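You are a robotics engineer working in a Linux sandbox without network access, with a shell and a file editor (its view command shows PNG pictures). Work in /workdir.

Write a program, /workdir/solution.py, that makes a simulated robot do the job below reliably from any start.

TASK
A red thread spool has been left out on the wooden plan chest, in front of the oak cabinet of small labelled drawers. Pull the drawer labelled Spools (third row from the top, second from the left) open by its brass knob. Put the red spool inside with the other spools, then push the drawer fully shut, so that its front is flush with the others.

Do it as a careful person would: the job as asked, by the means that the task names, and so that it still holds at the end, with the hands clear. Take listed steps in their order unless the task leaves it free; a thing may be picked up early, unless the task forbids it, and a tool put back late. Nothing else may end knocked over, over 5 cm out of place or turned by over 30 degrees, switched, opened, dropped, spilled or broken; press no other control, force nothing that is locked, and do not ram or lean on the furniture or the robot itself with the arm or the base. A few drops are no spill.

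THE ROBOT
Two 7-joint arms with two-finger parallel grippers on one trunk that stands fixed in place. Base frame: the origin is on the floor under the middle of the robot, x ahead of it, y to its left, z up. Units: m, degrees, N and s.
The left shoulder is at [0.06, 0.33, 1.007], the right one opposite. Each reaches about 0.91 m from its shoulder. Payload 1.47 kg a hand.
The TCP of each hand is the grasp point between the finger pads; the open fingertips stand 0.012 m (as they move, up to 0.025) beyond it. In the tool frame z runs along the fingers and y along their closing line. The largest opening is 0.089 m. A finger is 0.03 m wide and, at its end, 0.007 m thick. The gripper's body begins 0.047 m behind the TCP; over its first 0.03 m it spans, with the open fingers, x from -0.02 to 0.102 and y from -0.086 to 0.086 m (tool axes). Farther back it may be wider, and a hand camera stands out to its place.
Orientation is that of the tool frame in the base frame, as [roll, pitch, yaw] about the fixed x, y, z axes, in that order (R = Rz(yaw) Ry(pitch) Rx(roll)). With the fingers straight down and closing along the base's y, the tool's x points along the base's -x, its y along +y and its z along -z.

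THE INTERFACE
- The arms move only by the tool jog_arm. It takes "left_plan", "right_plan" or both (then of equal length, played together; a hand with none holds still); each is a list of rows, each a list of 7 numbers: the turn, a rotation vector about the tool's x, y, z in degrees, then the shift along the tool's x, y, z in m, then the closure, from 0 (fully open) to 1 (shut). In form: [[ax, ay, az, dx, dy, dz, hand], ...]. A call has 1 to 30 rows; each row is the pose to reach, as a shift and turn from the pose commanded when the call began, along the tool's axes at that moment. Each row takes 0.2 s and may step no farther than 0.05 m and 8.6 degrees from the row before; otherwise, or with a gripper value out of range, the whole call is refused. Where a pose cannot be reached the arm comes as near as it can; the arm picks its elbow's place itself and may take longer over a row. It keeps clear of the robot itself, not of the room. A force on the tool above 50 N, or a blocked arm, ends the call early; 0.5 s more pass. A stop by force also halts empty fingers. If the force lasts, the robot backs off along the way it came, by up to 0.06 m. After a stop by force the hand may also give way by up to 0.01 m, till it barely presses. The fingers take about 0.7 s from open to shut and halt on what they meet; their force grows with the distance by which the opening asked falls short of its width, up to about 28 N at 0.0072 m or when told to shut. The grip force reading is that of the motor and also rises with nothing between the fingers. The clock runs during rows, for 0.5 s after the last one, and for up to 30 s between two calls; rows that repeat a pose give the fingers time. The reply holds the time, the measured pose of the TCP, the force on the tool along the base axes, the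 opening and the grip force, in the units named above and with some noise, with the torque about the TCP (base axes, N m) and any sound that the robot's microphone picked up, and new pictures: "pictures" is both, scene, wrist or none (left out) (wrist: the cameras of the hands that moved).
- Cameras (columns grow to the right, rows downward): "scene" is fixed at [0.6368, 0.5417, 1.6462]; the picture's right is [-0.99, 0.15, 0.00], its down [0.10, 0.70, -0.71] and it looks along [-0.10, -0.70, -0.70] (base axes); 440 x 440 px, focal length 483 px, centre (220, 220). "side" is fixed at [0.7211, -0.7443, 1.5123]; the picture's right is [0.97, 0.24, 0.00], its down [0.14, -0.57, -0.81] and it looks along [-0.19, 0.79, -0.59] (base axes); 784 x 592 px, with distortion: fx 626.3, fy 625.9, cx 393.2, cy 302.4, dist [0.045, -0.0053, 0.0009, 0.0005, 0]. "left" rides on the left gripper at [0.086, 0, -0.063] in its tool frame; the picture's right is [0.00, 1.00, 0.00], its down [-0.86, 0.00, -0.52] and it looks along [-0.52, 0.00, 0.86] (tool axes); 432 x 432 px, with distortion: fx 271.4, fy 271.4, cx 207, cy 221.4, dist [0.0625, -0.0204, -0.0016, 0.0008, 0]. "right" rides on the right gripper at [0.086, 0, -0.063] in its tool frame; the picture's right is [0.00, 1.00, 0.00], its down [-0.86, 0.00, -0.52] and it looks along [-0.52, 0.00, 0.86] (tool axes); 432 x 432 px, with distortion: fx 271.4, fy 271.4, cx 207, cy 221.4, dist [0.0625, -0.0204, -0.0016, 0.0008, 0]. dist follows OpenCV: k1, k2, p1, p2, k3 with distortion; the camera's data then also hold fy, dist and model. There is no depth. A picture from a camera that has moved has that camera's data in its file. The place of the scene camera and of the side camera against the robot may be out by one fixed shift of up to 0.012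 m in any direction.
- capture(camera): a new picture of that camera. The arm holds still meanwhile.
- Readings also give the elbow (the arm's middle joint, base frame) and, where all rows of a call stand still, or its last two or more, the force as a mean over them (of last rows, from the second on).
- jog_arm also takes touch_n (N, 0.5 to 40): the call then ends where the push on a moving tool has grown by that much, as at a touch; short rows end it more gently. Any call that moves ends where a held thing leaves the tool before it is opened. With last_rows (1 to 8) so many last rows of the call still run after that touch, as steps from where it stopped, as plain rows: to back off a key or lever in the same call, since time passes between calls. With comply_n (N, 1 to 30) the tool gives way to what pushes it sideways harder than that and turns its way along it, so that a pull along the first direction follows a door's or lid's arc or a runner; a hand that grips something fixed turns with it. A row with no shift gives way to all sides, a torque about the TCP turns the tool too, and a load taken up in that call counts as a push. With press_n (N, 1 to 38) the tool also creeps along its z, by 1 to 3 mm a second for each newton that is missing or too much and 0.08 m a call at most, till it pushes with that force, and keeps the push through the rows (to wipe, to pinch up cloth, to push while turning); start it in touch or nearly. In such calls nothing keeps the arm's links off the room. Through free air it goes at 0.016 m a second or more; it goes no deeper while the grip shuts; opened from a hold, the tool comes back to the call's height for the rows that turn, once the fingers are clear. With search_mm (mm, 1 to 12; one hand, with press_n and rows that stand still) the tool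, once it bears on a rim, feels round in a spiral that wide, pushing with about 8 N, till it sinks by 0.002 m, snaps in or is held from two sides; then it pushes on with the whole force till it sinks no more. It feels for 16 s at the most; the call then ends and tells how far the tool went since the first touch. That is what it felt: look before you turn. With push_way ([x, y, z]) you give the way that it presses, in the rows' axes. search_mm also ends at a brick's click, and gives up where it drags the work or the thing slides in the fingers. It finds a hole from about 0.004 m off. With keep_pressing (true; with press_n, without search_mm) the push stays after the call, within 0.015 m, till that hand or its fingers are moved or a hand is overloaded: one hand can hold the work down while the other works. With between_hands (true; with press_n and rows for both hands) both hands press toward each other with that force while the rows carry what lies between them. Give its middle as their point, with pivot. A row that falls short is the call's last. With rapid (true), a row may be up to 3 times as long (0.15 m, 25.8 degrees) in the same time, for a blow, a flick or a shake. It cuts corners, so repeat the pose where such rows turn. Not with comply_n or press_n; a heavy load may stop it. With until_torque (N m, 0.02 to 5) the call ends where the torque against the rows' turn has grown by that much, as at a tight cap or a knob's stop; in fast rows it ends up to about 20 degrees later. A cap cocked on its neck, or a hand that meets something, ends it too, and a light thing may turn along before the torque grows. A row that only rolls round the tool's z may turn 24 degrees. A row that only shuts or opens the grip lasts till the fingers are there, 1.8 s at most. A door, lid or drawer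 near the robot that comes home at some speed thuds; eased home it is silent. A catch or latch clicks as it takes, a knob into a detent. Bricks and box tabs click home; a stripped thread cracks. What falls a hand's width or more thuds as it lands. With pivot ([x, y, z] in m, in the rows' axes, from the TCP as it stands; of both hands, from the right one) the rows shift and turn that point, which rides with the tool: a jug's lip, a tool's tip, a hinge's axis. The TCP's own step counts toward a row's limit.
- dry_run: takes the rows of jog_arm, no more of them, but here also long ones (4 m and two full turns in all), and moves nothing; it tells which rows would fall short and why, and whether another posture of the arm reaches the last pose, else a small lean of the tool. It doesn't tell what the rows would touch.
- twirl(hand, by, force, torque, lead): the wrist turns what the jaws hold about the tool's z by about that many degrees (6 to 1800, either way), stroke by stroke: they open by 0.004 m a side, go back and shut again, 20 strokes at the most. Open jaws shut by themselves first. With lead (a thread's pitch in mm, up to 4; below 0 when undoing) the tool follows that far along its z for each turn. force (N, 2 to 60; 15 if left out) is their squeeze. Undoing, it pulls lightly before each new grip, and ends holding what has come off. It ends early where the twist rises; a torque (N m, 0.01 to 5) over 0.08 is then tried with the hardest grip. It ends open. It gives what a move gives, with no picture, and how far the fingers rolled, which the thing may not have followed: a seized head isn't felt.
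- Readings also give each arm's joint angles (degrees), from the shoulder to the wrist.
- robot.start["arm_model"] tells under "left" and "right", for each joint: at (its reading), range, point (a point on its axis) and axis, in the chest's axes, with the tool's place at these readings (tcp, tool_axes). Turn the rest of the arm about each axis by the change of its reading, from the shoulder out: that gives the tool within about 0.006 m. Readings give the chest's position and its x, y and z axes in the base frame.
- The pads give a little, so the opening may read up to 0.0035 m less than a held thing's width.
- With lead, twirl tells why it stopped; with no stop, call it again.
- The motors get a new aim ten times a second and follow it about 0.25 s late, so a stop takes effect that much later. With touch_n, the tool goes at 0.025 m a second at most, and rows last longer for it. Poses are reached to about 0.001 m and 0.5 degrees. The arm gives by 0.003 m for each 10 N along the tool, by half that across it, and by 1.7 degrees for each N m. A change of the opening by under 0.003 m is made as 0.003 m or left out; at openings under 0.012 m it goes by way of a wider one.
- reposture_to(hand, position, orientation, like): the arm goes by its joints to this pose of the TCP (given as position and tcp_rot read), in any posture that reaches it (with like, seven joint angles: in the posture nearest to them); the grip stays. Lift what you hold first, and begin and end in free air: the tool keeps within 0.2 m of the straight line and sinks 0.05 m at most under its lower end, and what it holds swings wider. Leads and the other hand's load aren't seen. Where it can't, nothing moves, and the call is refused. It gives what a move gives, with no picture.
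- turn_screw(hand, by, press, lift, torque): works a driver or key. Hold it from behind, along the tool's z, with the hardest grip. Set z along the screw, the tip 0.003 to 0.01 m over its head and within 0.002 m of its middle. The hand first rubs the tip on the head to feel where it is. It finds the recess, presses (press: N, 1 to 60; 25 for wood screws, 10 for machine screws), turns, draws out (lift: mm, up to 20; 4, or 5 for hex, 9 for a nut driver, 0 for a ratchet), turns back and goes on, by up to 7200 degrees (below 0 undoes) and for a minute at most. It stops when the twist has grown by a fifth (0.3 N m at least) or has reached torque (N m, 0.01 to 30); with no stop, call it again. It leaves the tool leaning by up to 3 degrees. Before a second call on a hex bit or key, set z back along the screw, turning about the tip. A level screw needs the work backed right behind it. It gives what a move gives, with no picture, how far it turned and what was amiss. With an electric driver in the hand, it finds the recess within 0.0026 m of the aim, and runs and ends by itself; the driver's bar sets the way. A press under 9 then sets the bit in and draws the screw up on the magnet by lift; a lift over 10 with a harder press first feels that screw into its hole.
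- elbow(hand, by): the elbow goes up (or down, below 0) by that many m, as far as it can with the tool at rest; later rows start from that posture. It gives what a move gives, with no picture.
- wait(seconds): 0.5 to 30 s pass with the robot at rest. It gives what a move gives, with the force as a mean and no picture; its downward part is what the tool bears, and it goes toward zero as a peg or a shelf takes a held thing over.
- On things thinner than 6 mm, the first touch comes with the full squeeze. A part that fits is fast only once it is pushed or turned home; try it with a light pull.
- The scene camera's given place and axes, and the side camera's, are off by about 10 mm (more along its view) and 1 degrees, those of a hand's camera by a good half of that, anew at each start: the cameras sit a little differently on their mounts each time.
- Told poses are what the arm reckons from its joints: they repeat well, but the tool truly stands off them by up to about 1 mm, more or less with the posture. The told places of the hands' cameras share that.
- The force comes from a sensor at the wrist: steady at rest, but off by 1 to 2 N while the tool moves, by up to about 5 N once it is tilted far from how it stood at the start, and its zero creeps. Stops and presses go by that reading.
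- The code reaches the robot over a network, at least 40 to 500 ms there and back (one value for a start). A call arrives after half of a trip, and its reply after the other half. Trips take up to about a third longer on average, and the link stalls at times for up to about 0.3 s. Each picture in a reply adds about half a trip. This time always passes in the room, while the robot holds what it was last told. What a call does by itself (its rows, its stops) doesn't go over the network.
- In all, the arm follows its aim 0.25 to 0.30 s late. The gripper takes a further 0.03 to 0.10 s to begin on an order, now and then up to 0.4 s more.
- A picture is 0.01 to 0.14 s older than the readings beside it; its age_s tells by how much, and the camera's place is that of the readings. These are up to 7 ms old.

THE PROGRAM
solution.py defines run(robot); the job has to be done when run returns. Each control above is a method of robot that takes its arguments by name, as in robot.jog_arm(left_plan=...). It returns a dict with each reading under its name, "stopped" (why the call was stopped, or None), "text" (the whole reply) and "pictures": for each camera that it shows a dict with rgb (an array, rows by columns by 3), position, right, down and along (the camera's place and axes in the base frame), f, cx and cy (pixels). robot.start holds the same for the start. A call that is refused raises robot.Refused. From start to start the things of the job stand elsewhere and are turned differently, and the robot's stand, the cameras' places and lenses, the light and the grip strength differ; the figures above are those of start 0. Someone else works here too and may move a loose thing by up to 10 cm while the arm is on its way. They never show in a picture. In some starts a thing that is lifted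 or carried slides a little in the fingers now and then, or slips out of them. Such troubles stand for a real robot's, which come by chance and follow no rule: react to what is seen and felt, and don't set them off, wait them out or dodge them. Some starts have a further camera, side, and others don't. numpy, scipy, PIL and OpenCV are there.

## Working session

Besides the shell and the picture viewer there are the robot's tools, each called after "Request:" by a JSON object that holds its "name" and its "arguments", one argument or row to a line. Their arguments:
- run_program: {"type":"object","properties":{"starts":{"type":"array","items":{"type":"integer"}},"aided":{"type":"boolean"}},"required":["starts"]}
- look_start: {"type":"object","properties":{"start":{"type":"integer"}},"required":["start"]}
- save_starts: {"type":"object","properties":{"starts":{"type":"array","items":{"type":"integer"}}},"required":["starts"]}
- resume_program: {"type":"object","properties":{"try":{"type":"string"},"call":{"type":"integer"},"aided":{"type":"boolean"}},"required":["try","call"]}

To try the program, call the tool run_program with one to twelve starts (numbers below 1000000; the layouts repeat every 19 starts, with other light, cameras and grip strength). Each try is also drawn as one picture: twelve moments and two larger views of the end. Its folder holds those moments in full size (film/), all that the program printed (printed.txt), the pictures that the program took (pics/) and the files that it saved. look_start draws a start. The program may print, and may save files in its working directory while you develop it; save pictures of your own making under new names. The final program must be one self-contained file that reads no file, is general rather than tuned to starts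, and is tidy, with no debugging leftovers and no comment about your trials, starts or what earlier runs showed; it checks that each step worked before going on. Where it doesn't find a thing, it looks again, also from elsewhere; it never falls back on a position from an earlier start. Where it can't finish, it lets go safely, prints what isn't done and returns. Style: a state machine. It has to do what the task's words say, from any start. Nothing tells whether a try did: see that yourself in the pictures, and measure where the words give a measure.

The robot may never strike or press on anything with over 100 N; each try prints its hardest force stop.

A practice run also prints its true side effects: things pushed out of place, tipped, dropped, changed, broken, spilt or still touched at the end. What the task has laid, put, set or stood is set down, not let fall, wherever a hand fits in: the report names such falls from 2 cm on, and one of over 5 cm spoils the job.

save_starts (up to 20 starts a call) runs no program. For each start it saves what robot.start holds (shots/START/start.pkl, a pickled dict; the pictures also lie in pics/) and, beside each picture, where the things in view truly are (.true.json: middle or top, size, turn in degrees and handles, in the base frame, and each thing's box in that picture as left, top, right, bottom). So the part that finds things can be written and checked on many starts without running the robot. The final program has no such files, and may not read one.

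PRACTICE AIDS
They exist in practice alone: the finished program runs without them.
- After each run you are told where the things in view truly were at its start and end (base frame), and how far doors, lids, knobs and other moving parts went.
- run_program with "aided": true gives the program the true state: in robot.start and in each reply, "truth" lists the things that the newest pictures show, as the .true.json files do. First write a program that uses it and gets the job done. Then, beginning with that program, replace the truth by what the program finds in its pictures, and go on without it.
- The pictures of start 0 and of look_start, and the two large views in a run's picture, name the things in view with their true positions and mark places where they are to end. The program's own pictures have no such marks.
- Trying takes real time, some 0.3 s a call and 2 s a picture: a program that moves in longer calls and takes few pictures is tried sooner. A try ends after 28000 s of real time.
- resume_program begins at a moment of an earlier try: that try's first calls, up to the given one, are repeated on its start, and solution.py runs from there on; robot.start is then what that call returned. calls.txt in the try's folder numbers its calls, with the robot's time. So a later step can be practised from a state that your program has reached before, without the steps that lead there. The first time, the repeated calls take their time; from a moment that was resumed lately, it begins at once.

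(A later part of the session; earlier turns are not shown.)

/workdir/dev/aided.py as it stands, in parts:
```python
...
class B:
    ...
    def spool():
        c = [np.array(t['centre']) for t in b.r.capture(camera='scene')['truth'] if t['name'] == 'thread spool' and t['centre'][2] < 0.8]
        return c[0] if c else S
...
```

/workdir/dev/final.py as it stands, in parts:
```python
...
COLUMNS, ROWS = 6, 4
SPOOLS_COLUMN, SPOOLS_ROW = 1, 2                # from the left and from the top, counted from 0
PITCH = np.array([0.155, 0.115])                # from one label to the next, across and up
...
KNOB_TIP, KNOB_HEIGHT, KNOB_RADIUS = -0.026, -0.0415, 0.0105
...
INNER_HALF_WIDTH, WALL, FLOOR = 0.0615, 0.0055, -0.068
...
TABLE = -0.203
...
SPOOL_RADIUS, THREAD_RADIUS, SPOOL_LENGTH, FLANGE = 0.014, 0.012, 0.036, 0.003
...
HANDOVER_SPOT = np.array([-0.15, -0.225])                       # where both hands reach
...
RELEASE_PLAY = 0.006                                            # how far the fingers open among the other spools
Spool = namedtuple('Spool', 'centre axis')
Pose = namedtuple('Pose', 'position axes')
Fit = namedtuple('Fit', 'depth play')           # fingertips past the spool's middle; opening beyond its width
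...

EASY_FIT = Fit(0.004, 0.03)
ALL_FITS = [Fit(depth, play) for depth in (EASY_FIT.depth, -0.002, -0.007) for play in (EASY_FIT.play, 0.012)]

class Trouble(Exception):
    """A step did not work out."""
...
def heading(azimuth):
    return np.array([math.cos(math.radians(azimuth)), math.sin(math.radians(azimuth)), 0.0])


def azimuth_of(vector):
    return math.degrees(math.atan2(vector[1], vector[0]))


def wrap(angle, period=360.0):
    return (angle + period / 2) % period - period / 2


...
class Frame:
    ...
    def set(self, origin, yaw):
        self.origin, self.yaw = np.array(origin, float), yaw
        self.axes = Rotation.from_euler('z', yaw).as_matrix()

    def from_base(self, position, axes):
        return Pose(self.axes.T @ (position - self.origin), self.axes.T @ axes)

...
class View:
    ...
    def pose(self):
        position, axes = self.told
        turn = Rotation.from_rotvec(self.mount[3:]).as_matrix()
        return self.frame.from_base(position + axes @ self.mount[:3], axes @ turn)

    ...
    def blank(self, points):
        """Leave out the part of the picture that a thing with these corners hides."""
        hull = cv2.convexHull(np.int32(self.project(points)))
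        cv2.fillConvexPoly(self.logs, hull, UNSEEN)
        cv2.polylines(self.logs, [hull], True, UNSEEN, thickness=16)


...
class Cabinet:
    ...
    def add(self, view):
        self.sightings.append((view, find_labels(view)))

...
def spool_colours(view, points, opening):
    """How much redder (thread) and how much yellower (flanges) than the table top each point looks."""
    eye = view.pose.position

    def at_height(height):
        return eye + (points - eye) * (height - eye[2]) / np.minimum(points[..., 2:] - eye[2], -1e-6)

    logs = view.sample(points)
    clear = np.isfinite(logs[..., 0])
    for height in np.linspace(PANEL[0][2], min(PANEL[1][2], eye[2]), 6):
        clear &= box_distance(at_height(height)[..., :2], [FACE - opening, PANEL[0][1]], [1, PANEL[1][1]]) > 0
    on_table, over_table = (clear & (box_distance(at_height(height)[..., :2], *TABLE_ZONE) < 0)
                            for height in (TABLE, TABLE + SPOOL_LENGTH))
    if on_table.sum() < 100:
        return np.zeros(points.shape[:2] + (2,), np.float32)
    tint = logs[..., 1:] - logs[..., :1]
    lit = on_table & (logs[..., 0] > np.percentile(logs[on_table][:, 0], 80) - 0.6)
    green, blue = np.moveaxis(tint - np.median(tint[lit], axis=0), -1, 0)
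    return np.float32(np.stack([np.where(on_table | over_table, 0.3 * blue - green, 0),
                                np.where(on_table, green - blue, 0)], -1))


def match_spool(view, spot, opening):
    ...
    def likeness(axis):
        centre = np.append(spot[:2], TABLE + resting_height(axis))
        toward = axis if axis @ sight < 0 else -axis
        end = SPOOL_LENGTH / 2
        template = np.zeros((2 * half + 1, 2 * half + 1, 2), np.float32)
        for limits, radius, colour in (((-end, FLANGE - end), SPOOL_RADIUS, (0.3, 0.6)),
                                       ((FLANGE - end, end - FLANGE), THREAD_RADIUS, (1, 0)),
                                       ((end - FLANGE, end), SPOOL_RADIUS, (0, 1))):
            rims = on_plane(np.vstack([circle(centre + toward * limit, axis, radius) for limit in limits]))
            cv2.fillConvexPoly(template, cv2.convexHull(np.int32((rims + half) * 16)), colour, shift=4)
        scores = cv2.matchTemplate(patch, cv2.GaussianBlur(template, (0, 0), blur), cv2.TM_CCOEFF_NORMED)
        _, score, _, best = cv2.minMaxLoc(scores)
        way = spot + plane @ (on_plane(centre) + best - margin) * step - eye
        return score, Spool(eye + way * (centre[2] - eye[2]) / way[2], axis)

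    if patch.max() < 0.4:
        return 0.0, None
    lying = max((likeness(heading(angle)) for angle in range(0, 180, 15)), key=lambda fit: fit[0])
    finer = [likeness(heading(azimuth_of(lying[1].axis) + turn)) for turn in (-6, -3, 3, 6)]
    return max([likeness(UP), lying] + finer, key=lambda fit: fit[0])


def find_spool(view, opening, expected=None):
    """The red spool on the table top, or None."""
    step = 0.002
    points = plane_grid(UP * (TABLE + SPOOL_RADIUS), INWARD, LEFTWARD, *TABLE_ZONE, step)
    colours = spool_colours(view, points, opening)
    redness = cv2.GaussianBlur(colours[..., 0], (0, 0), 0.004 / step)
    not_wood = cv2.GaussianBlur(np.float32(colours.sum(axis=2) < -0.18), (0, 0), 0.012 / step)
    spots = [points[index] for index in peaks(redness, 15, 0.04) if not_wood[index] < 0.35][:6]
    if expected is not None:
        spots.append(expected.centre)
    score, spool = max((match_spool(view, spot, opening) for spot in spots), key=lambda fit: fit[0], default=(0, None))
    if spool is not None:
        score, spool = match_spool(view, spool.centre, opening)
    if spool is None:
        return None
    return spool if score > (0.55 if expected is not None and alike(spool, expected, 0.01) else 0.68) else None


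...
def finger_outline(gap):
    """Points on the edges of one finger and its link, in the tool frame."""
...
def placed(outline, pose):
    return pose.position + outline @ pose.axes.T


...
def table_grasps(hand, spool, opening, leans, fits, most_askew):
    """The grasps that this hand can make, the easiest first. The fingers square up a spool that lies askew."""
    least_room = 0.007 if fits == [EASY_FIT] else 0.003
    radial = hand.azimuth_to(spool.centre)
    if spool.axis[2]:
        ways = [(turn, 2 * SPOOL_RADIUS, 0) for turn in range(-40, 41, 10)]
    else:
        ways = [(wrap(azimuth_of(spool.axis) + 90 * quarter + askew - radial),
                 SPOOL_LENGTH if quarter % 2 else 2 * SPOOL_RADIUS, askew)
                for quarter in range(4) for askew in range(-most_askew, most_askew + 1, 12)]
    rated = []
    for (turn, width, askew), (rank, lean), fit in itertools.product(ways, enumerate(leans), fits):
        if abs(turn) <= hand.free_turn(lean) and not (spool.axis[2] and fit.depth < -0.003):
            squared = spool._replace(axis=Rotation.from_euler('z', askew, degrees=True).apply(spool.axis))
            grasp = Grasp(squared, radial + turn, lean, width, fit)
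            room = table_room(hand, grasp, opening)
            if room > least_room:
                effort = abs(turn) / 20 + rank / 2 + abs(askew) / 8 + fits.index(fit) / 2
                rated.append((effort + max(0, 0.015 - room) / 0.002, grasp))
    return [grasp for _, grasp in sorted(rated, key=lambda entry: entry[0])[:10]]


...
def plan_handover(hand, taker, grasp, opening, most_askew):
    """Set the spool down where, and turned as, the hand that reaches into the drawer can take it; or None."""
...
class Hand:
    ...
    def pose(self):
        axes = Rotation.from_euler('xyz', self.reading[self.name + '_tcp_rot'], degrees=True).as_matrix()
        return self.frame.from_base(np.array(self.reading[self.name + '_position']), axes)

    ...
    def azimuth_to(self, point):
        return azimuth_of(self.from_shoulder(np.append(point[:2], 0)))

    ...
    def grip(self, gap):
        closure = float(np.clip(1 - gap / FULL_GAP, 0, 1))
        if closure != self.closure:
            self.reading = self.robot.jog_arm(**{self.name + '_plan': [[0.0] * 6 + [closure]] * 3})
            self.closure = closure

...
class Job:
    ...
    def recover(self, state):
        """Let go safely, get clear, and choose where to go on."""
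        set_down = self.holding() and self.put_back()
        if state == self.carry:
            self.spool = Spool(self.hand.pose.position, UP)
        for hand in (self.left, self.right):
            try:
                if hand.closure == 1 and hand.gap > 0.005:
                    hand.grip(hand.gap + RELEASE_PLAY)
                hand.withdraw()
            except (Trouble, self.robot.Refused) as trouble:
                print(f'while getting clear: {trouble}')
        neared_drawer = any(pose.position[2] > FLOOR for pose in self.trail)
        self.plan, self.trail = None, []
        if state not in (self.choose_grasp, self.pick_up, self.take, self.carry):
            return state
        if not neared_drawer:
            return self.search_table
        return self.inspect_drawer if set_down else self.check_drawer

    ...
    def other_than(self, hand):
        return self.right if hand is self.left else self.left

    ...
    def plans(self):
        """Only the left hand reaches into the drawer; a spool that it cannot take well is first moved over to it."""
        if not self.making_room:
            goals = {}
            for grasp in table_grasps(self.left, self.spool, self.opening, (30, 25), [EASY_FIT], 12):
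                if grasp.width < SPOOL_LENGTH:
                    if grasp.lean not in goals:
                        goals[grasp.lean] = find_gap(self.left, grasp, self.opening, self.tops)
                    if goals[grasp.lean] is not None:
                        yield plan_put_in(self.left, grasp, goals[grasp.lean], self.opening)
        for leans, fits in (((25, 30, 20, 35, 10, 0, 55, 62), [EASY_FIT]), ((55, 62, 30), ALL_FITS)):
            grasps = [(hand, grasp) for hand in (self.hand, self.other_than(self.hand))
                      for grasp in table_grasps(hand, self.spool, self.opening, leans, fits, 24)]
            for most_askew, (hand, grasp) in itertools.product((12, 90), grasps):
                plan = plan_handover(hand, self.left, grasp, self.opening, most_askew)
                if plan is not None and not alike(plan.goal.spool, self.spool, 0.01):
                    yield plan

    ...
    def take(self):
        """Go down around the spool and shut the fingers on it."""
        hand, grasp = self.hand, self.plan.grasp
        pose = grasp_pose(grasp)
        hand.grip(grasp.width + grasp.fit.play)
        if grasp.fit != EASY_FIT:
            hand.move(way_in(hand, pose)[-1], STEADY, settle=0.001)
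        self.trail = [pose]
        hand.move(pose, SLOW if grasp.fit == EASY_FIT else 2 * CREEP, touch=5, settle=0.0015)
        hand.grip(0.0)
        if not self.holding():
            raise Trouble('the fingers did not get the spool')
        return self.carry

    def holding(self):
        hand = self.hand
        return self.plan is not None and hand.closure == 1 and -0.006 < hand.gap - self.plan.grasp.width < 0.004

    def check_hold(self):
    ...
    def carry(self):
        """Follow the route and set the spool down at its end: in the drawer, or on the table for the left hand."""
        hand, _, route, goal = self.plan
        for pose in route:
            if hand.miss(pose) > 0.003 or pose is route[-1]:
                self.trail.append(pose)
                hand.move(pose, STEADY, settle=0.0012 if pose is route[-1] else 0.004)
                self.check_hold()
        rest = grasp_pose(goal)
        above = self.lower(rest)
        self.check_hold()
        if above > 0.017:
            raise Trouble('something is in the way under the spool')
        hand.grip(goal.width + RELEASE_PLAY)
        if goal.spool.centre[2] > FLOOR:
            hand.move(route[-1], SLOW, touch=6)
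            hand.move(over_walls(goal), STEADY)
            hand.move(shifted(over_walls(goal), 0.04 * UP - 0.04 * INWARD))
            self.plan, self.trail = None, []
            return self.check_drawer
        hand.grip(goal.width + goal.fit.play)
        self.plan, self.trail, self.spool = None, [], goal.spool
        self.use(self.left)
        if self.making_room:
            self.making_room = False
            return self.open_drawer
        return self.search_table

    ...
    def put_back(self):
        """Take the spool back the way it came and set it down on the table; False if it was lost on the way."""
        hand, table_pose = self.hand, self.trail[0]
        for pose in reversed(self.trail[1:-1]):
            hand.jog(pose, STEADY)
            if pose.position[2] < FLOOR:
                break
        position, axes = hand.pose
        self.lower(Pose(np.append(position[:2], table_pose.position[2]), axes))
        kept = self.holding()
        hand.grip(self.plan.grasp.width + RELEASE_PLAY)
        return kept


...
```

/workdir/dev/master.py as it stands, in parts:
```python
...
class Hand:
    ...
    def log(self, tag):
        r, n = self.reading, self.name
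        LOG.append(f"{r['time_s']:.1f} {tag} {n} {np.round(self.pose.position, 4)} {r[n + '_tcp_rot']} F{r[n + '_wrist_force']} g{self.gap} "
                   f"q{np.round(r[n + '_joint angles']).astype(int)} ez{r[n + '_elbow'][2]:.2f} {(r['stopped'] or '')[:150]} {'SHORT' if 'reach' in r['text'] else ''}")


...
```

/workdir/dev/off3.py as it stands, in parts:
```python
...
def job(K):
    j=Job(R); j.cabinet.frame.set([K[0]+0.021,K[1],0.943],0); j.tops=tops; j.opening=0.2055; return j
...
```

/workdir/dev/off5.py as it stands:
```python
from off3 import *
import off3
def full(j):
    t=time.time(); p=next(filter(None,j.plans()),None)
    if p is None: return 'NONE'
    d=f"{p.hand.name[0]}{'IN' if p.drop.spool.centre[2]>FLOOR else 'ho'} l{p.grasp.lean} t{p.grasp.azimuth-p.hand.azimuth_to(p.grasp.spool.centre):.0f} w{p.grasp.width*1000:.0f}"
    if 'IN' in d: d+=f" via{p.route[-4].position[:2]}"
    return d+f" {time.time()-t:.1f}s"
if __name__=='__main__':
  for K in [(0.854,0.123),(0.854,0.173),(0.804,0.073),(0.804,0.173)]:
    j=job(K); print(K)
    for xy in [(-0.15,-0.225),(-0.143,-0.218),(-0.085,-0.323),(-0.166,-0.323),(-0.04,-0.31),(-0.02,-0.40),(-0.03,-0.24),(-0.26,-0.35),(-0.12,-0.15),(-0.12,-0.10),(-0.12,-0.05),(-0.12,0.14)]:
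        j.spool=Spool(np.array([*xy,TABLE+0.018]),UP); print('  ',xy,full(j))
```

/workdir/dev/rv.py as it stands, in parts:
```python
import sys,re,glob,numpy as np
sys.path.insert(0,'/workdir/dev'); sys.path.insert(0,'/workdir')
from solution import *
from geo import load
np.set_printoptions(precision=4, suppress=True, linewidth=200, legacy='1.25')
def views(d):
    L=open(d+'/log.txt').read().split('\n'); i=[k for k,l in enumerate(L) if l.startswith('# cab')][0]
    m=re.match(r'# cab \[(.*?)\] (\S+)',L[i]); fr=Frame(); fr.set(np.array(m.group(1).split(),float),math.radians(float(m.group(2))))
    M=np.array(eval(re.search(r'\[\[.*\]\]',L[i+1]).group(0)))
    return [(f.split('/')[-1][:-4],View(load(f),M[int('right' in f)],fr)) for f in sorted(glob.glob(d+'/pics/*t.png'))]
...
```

View /workdir/pics/v318.png

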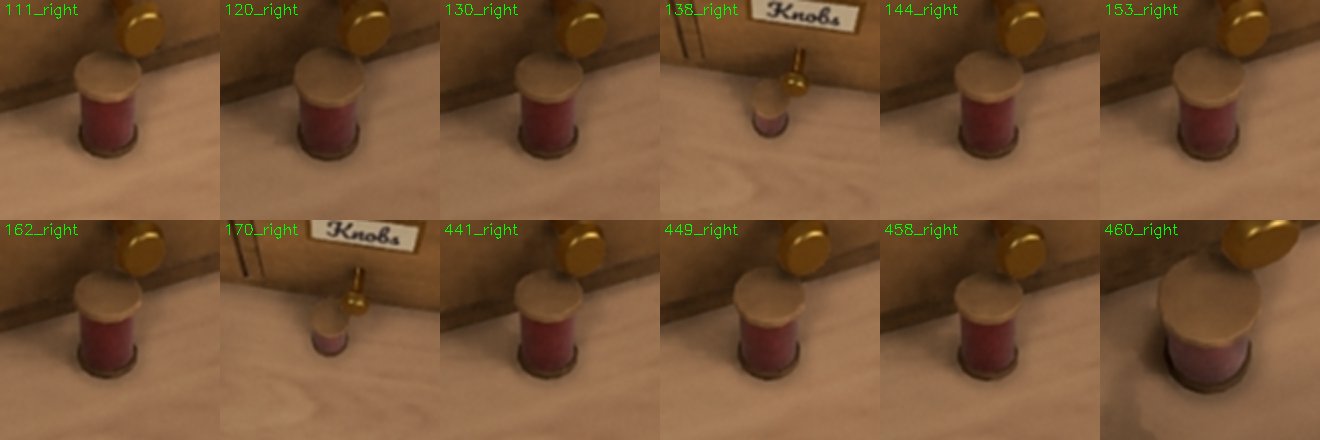

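```bash
cd /workdir && cp dev/final.py dev/final_013.py && python3 - <<'E'
s=open('dev/final.py').read()
def rep(a,b,n=1):
    global s
    assert s.count(a)==n,(s.count(a),a)
    s=s.replace(a,b)
def cut(a,b,new=''):
    global s
    i=s.index(a); j=s.index(b,i); s=s[:i]+new+s[j:]
rep('''than the table top each point looks."""''','''than the table top each point looks, or NaN."""''')
rep("return np.zeros(points.shape[:2] + (2,), np.float32)","return np.full(points.shape[:2] + (2,), math.nan, np.float32)")
rep('''    return np.float32(np.stack([np.where(on_table | over_table, 0.3 * blue - green, 0),
                                np.where(on_table, green - blue, 0)], -1))

''','''    return np.float32(np.stack([np.where(on_table | over_table, 0.3 * blue - green, math.nan),
                                np.where(on_table, green - blue, math.nan)], -1))


def correlate(patch, template):
    """Normalised correlation at every shift. What is NaN counts neither way, up to half of the template."""
    def total(image, kernel):
        return np.stack([cv2.matchTemplate(*pair, cv2.TM_CCORR) for pair in zip(cv2.split(image), cv2.split(kernel))])

    seen, values, ones = np.float32(np.isfinite(patch)), np.nan_to_num(patch), np.ones_like(template)
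    count, patch_sum, template_sum = total(seen, ones) + 1, total(values, ones), total(seen, template)
    shared = (total(values, template) - patch_sum * template_sum / count).sum(axis=0)
    patch_spread = (total(values ** 2, ones) - patch_sum ** 2 / count).sum(axis=0)
    template_spread = (total(seen, template ** 2) - template_sum ** 2 / count).sum(axis=0)
    whole_spread = np.sum((template - template.mean(axis=(0, 1))) ** 2)
    return shared / np.sqrt(np.maximum(patch_spread, 1) * np.maximum(template_spread, whole_spread / 2))

''')
rep('''        scores = cv2.matchTemplate(patch, cv2.GaussianBlur(template, (0, 0), blur), cv2.TM_CCOEFF_NORMED)
        _, score, _, best = cv2.minMaxLoc(scores)
''','''        _, score, _, best = cv2.minMaxLoc(correlate(patch, cv2.GaussianBlur(template, (0, 0), blur)))
''')
rep("    if patch.max() < 0.4:","    if not (patch > 0.4).any():")
rep("    colours = spool_colours(view, points, opening)\n    redness","    colours = np.nan_to_num(spool_colours(view, points, opening))\n    redness")
open('dev/final.py','w').write(s)
E
cp dev/final.py solution.py; cat > dev/regr2.py <<'E'
from rv import *
import importlib.util, multiprocessing as mp
sp=importlib.util.spec_from_file_location('old','dev/final_013.py'); old=importlib.util.module_from_spec(sp); sp.loader.exec_module(old)
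import solution as so
cv2.setNumThreads(1)
C=np.array([[0,1,0],[-0.857,0,-0.515],[-0.515,0,0.857]]).T
def scored(m,v,op):
    f=m.match_spool; got=[(0,None)]
    def spy(*a): r=f(*a); got.append(r); return r
    m.match_spool=spy; m.find_spool(v,op); m.match_spool=f
    sc,s=got[-1]; return sc,(s and so.Spool(*s))
def looks(d):
    """(tcp, gap, opening, truth) for every table look of an aided run"""
    out=[]; T=[]; op=0; last=None
    for l in open(d+'/log.txt').read().split('\n'):
        if not l.startswith('#'):
            T=[]; m=re.match(r'\S+ \S+ (\S+) \[(.*?)\].* g(\S+) q',l)
            if m: last=(m.group(1),np.array(m.group(2).split(),float),float(m.group(3)))
        elif l.startswith('# opening'): op=float(l.split()[-1])
        elif l.startswith('# truth'):
            c=np.array(re.search(r'\[(.*?)\]',l).group(1).split(),float); w=l.split()
            if c[2]<-0.17: T=[(c,float(w[-3]),float(w[-1]))]
        elif l.startswith('# seen'): out.append((*last,op,T[0] if T else None))
    return out
def one(d):
    R=[]; L=looks(d); done=set()
    for n,v in views(d)[6:]:
        p,a=v.frame.from_base(*v.told); ax=a@C.T; pose=Pose(p-ax@[0.086,0,-0.063],ax)
        k=next((k for k,x in enumerate(L[:3]) if x[0] in n and np.linalg.norm(x[1]-pose.position)<0.002),None)
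        if k is None: continue
        _,pos,gap,op,T=L[k]; L=L[k+1:]
        key=tuple((pos*200).round())+(T and tuple((T[0]*300).round()),)
        if key in done: continue
        done.add(key)
        for s in (-1,1): v.blank(placed(finger_outline(gap)*[1,s,1],pose))
        R.append((d[5:],n,T,[scored(m,v,op) for m in (old,so)]))
    return R
def judge(T,s):
    if s is None or T is None: return 'none'
    up=T[2]<20; e=np.linalg.norm((s.centre-T[0])[:2])*1000
    if up!=bool(s.axis[2]): return 'KIND'
    return f"{e:.0f}mm"+('' if up else f" {wrap(azimuth_of(s.axis)-T[1]-90,180):.0f}d")
if __name__=='__main__':
    with mp.Pool(2) as P: R=sum(P.map(one,sorted(sum((glob.glob(f'runs/{a}*') for a in sys.argv[1:]),[])),1),[])
    import pickle; pickle.dump(R,open('dev/regr2.pkl','wb'))
    for k,name in enumerate(('old','new')):
        good=[r[3][k][0] for r in R if r[2] and r[3][k][1] and judge(r[2],r[3][k][1])!='KIND' and np.linalg.norm((r[3][k][1].centre-r[2][0])[:2])<0.012]
        print(name,len(R),'good',len(good),'pctl',np.percentile(good,[0,5,25,50]).round(2))
    for d,n,T,((a,s),(b,t)) in R:
        j=judge(T,t); bad=j in('KIND','none') or float(j.split('mm')[0])>7 or ('d' in j and abs(float(j.split()[1][:-1]))>9)
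        if (bad and b>0.5) or (not bad and b<0.72): print(d,n,T and T[0][:2].round(3),f'old {a:.2f} {judge(T,s)} | new {b:.2f} {j}')
E
time PYTHONPATH=$PYTHONPATH:dev python3 dev/regr2.py 013 012 011_start302 011_start308 010_start20[123] 2>&1 | tail -45 | cut -c1-140
```

```text
multiprocessing.pool.RemoteTraceback: 
"""
Traceback (most recent call last):
  File "/workdir/dev/regr2.py", line 26, in one
    R=[]; L=looks(d); done=set()
            ~~~~~^^^
  File "/workdir/dev/regr2.py", line 22, in looks
    if c[2]<-0.17: T=[(c,float(w[-3]),float(w[-1]))]
                         ~~~~~^^^^^^^
ValueError: could not convert string to float: '[0.028,'
"""

The above exception was the direct cause of the following exception:

Traceback (most recent call last):
  File "/workdir/dev/regr2.py", line 44, in <module>
    with mp.Pool(2) as P: R=sum(P.map(one,sorted(sum((glob.glob(f'runs/{a}*') for a in sys.argv[1:]),[])),1),[])
                                ~~~~~^^^^^^^^^^^^^^^^^^^^^^^^^^^^^^^^^^^^^^^^^^^^^^^^^^^^^^^^^^^^^^^^^^^^^^^
ValueError: could not convert string to float: '[0.028,'
real	1m48.658s
user	3m13.655s
sys	0m1.032s
```

```bash
cd /workdir && time PYTHONPATH=$PYTHONPATH:dev python3 dev/regr2.py 013 012 011_start302 011_start308 011_start309 011_start300 2>&1 | tail -45 | cut -c1-140
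```

```text
old 270 good 229 pctl [0.46 0.72 0.84 0.92]
new 270 good 227 pctl [0.68 0.76 0.87 0.93]
011_start302 182_right [-0.013 -0.31 ] old 0.66 4mm 7d | new 0.80 KIND
011_start302 191_right [-0.013 -0.31 ] old 0.67 3mm 7d | new 0.68 2mm 7d
011_start302 199_right [-0.013 -0.31 ] old 0.66 4mm 10d | new 0.81 KIND
011_start302 209_right [-0.013 -0.31 ] old 0.67 3mm 7d | new 0.69 2mm 7d
011_start302 219_right [-0.013 -0.31 ] old 0.85 4mm 13d | new 0.85 4mm 13d
011_start302 232_right [-0.013 -0.31 ] old 0.63 5mm 7d | new 0.81 KIND
011_start302 292_right [-0.013 -0.31 ] old 0.65 5mm 10d | new 0.80 KIND
011_start309 102_left [-0.073 -0.312] old 0.86 KIND | new 0.94 KIND
011_start309 108_right [-0.073 -0.312] old 0.96 KIND | new 0.96 KIND
011_start309 111_right [-0.073 -0.312] old 0.94 KIND | new 0.94 KIND
011_start309 130_left None old 0.95 none | new 0.95 none
012_start302 032_right [-0.05  -0.259] old 0.94 11mm | new 0.94 11mm
013_start302 156_right [-0.014 -0.312] old 0.64 3mm 7d | new 0.71 KIND
013_start302 199_left [-0.079 -0.142] old 0.64 2mm -13d | new 0.72 1mm -10d
real	2m1.623s
user	3m41.707s
sys	0m0.526s
```

```bash
cd /workdir && python3 - <<'E'
s=open('dev/final.py').read()
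def rep(a,b,n=1):
    global s
    assert s.count(a)==n,(s.count(a),a)
    s=s.replace(a,b)
rep('''    on_table, over_table = (''','''    ways = (points - eye) / np.linalg.norm(points - eye, axis=-1, keepdims=True)
    for column in range(COLUMNS):
        lowest_knob = np.array([KNOB_TIP + 0.004, (SPOOLS_COLUMN - column) * PITCH[0], KNOB_HEIGHT - PITCH[1]])
        clear &= np.linalg.norm(np.cross(ways, lowest_knob - eye), axis=-1) > KNOB_RADIUS + 0.002
    on_table, over_table = (''')
open('dev/final.py','w').write(s)
E
cp dev/final.py solution.py; sed -i 's/up=T\[2\]<20;/up=abs(T[2]-90)>60;/' dev/regr2.py; time PYTHONPATH=$PYTHONPATH:dev python3 dev/regr2.py 013 012 011_start302 011_start308 011_start309 011_start300 2>&1 | tail -45 | cut -c1-140; grep -B3 -A1 "seen Spool" runs/011_start309/log.txt | grep "^#" | tail -8 | cut -c1-130
```

```text
old 270 good 232 pctl [0.46 0.72 0.84 0.92]
new 270 good 235 pctl [0.72 0.77 0.89 0.93]
011_start309 130_left None old 0.95 none | new 0.95 none
012_start302 032_right [-0.05  -0.259] old 0.94 11mm | new 0.94 11mm
013_start302 199_left [-0.079 -0.142] old 0.64 2mm -13d | new 0.72 1mm -10d
# truth [-0.0647 -0.0419 -0.0495] yaw -173.0 tilt 0
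# truth [-0.1126  0.0022 -0.0495] yaw 67.0 tilt 0
# seen Spool(centre=array([-0.0729, -0.3135, -0.185 ]), axis=array([0., 0., 1.])) 0.9390977621078491
# search_table
# seen Spool(centre=array([-0.1487, -0.2259, -0.185 ]), axis=array([0., 0., 1.])) 0.9508612155914307
# choose_grasp
# seen Spool(centre=array([-0.1493, -0.2257, -0.185 ]), axis=array([0., 0., 1.])) 0.9347444772720337
# seen Spool(centre=array([-0.1491, -0.2251, -0.185 ]), axis=array([0., 0., 1.])) 0.9102281332015991
real	2m0.694s
user	3m41.647s
sys	0m0.595s
```

```bash
cd /workdir && python3 - <<'E'
s=open('dev/final.py').read()
def rep(a,b,n=1):
    global s
    assert s.count(a)==n,(s.count(a),a)
    s=s.replace(a,b)
rep("(30, 25), [EASY_FIT], 12):","(30, 25), [EASY_FIT], 0):")
rep('''        for leans, fits in (((25, 30, 20, 35, 10, 0, 55, 62), [EASY_FIT]), ((55, 62, 30), ALL_FITS)):
            grasps = [(hand, grasp) for hand in (self.hand, self.other_than(self.hand))
                      for grasp in table_grasps(hand, self.spool, self.opening, leans, fits, 24)]
            for most_askew, (hand, grasp) in itertools.product((12, 90), grasps):
                plan = plan_handover(hand, self.left, grasp, self.opening, most_askew)
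''','''        for choices in ((ALL_LEANS, [EASY_FIT], 12), (TIGHT_LEANS, ALL_FITS, 12), (TIGHT_LEANS, ALL_FITS, 24)):
            grasps = [(hand, grasp) for hand in (self.hand, self.other_than(self.hand))
                      for grasp in table_grasps(hand, self.spool, self.opening, *choices)]
            for most_askew, (hand, grasp) in itertools.product((12, 90), grasps):
                plan = plan_handover(hand, self.left, grasp, self.opening, most_askew)
''')
rep("EASY_FIT = Fit(0.004, 0.03)\n","ALL_LEANS, TIGHT_LEANS = (25, 30, 20, 35, 10, 0, 55, 62), (55, 62, 30)          # the best first\nEASY_FIT = Fit(0.004, 0.03)\n")
rep('''The grasps that this hand can make, the easiest first. The fingers square up a spool that lies askew."""''',
    '''The grasps that this hand can make, the easiest first; a lying spool may be taken a little askew."""''')
rep('''        hand = self.hand
        return self.plan is not None and hand.closure == 1 and -0.006 < hand.gap - self.plan.grasp.width < 0.004
''','''        return self.plan is not None and self.hand.closure == 1 and self.hand.gap > 2 * THREAD_RADIUS - 0.004
''')
rep('''            raise Trouble('the fingers did not get the spool')
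''','''            raise Trouble('the fingers did not get the spool')
        if self.plan.goal.spool.centre[2] > FLOOR and hand.gap > grasp.width + 0.004:
            raise Trouble('the spool sits askew in the fingers')
''')
rep("        hand.grip(goal.width + RELEASE_PLAY)\n","        hand.grip(max(hand.gap, goal.width) + RELEASE_PLAY)\n")
rep("        hand.grip(goal.width + goal.fit.play)\n","        hand.grip(max(hand.gap, goal.width + goal.fit.play))\n")
rep("        hand.grip(self.plan.grasp.width + RELEASE_PLAY)\n","        hand.grip(hand.gap + RELEASE_PLAY)\n")
open('dev/final.py','w').write(s)
E
cp dev/final.py solution.py; sed -i 's/p\.drop\./p.goal./g' dev/off3.py dev/off5.py dev/off6.py; cat > dev/off7.py <<'E'
from off5 import *
import multiprocessing as mp
def one(K):
    j=job(K); j.hand=j.left; out=[]
    for dx,dy in ((0,0),(0.008,0.008),(-0.008,-0.008),(0.008,-0.008)):
        row=''
        for a in range(-42,43,6):
            xy=HANDOVER_SPOT+[dx,dy]; j.spool=Spool(np.array([*xy,TABLE+0.014]),heading(j.left.azimuth_to(HANDOVER_SPOT)+a))
            p=next(filter(None,j.plans()),None)
            row+='-' if p is None else 'I' if p.goal.spool.centre[2]>FLOOR else p.hand.name[0]
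        out.append(row)
    return K,out
if __name__=='__main__':
    with mp.Pool(2) as P:
        for r in P.map(one,[(0.854,0.123),(0.854,0.173),(0.804,0.073),(0.804,0.123),(0.804,0.173)]): print(*r)
E
time PYTHONPATH=$PYTHONPATH:dev python3 dev/off7.py
```

```text
(0.854, 0.123) ['rrrllrrIIIIIIIl', 'rrrrllllIIIIIIl', 'rrrlllIIIIIIIIl', 'rrrllllIIIIIIIl']
(0.854, 0.173) ['rrrllrIIIIIIIII', 'rrrllllIIIIIIII', 'rrlllIIIIIIIIII', 'rrllllIIIIIIIII']
(0.804, 0.073) ['rrrllrrrrIIIIII', 'rrrrllllllIIIII', 'rrrrllllIIIIIII', 'rrrrlllllIIIIIl']
(0.804, 0.123) ['rrrllrrrIIIIIII', 'rrrrlllllIIIIII', 'rrrlllIIIIIIIII', 'rrrlllllIIIIIII']
(0.804, 0.173) ['rrrllrIIIIIIIII', 'rrrllllIIIIIIII', 'rrllllIIIIIIIII', 'rrrllllIIIIIIII']
real	0m41.264s
user	1m5.647s
sys	0m4.420s
```

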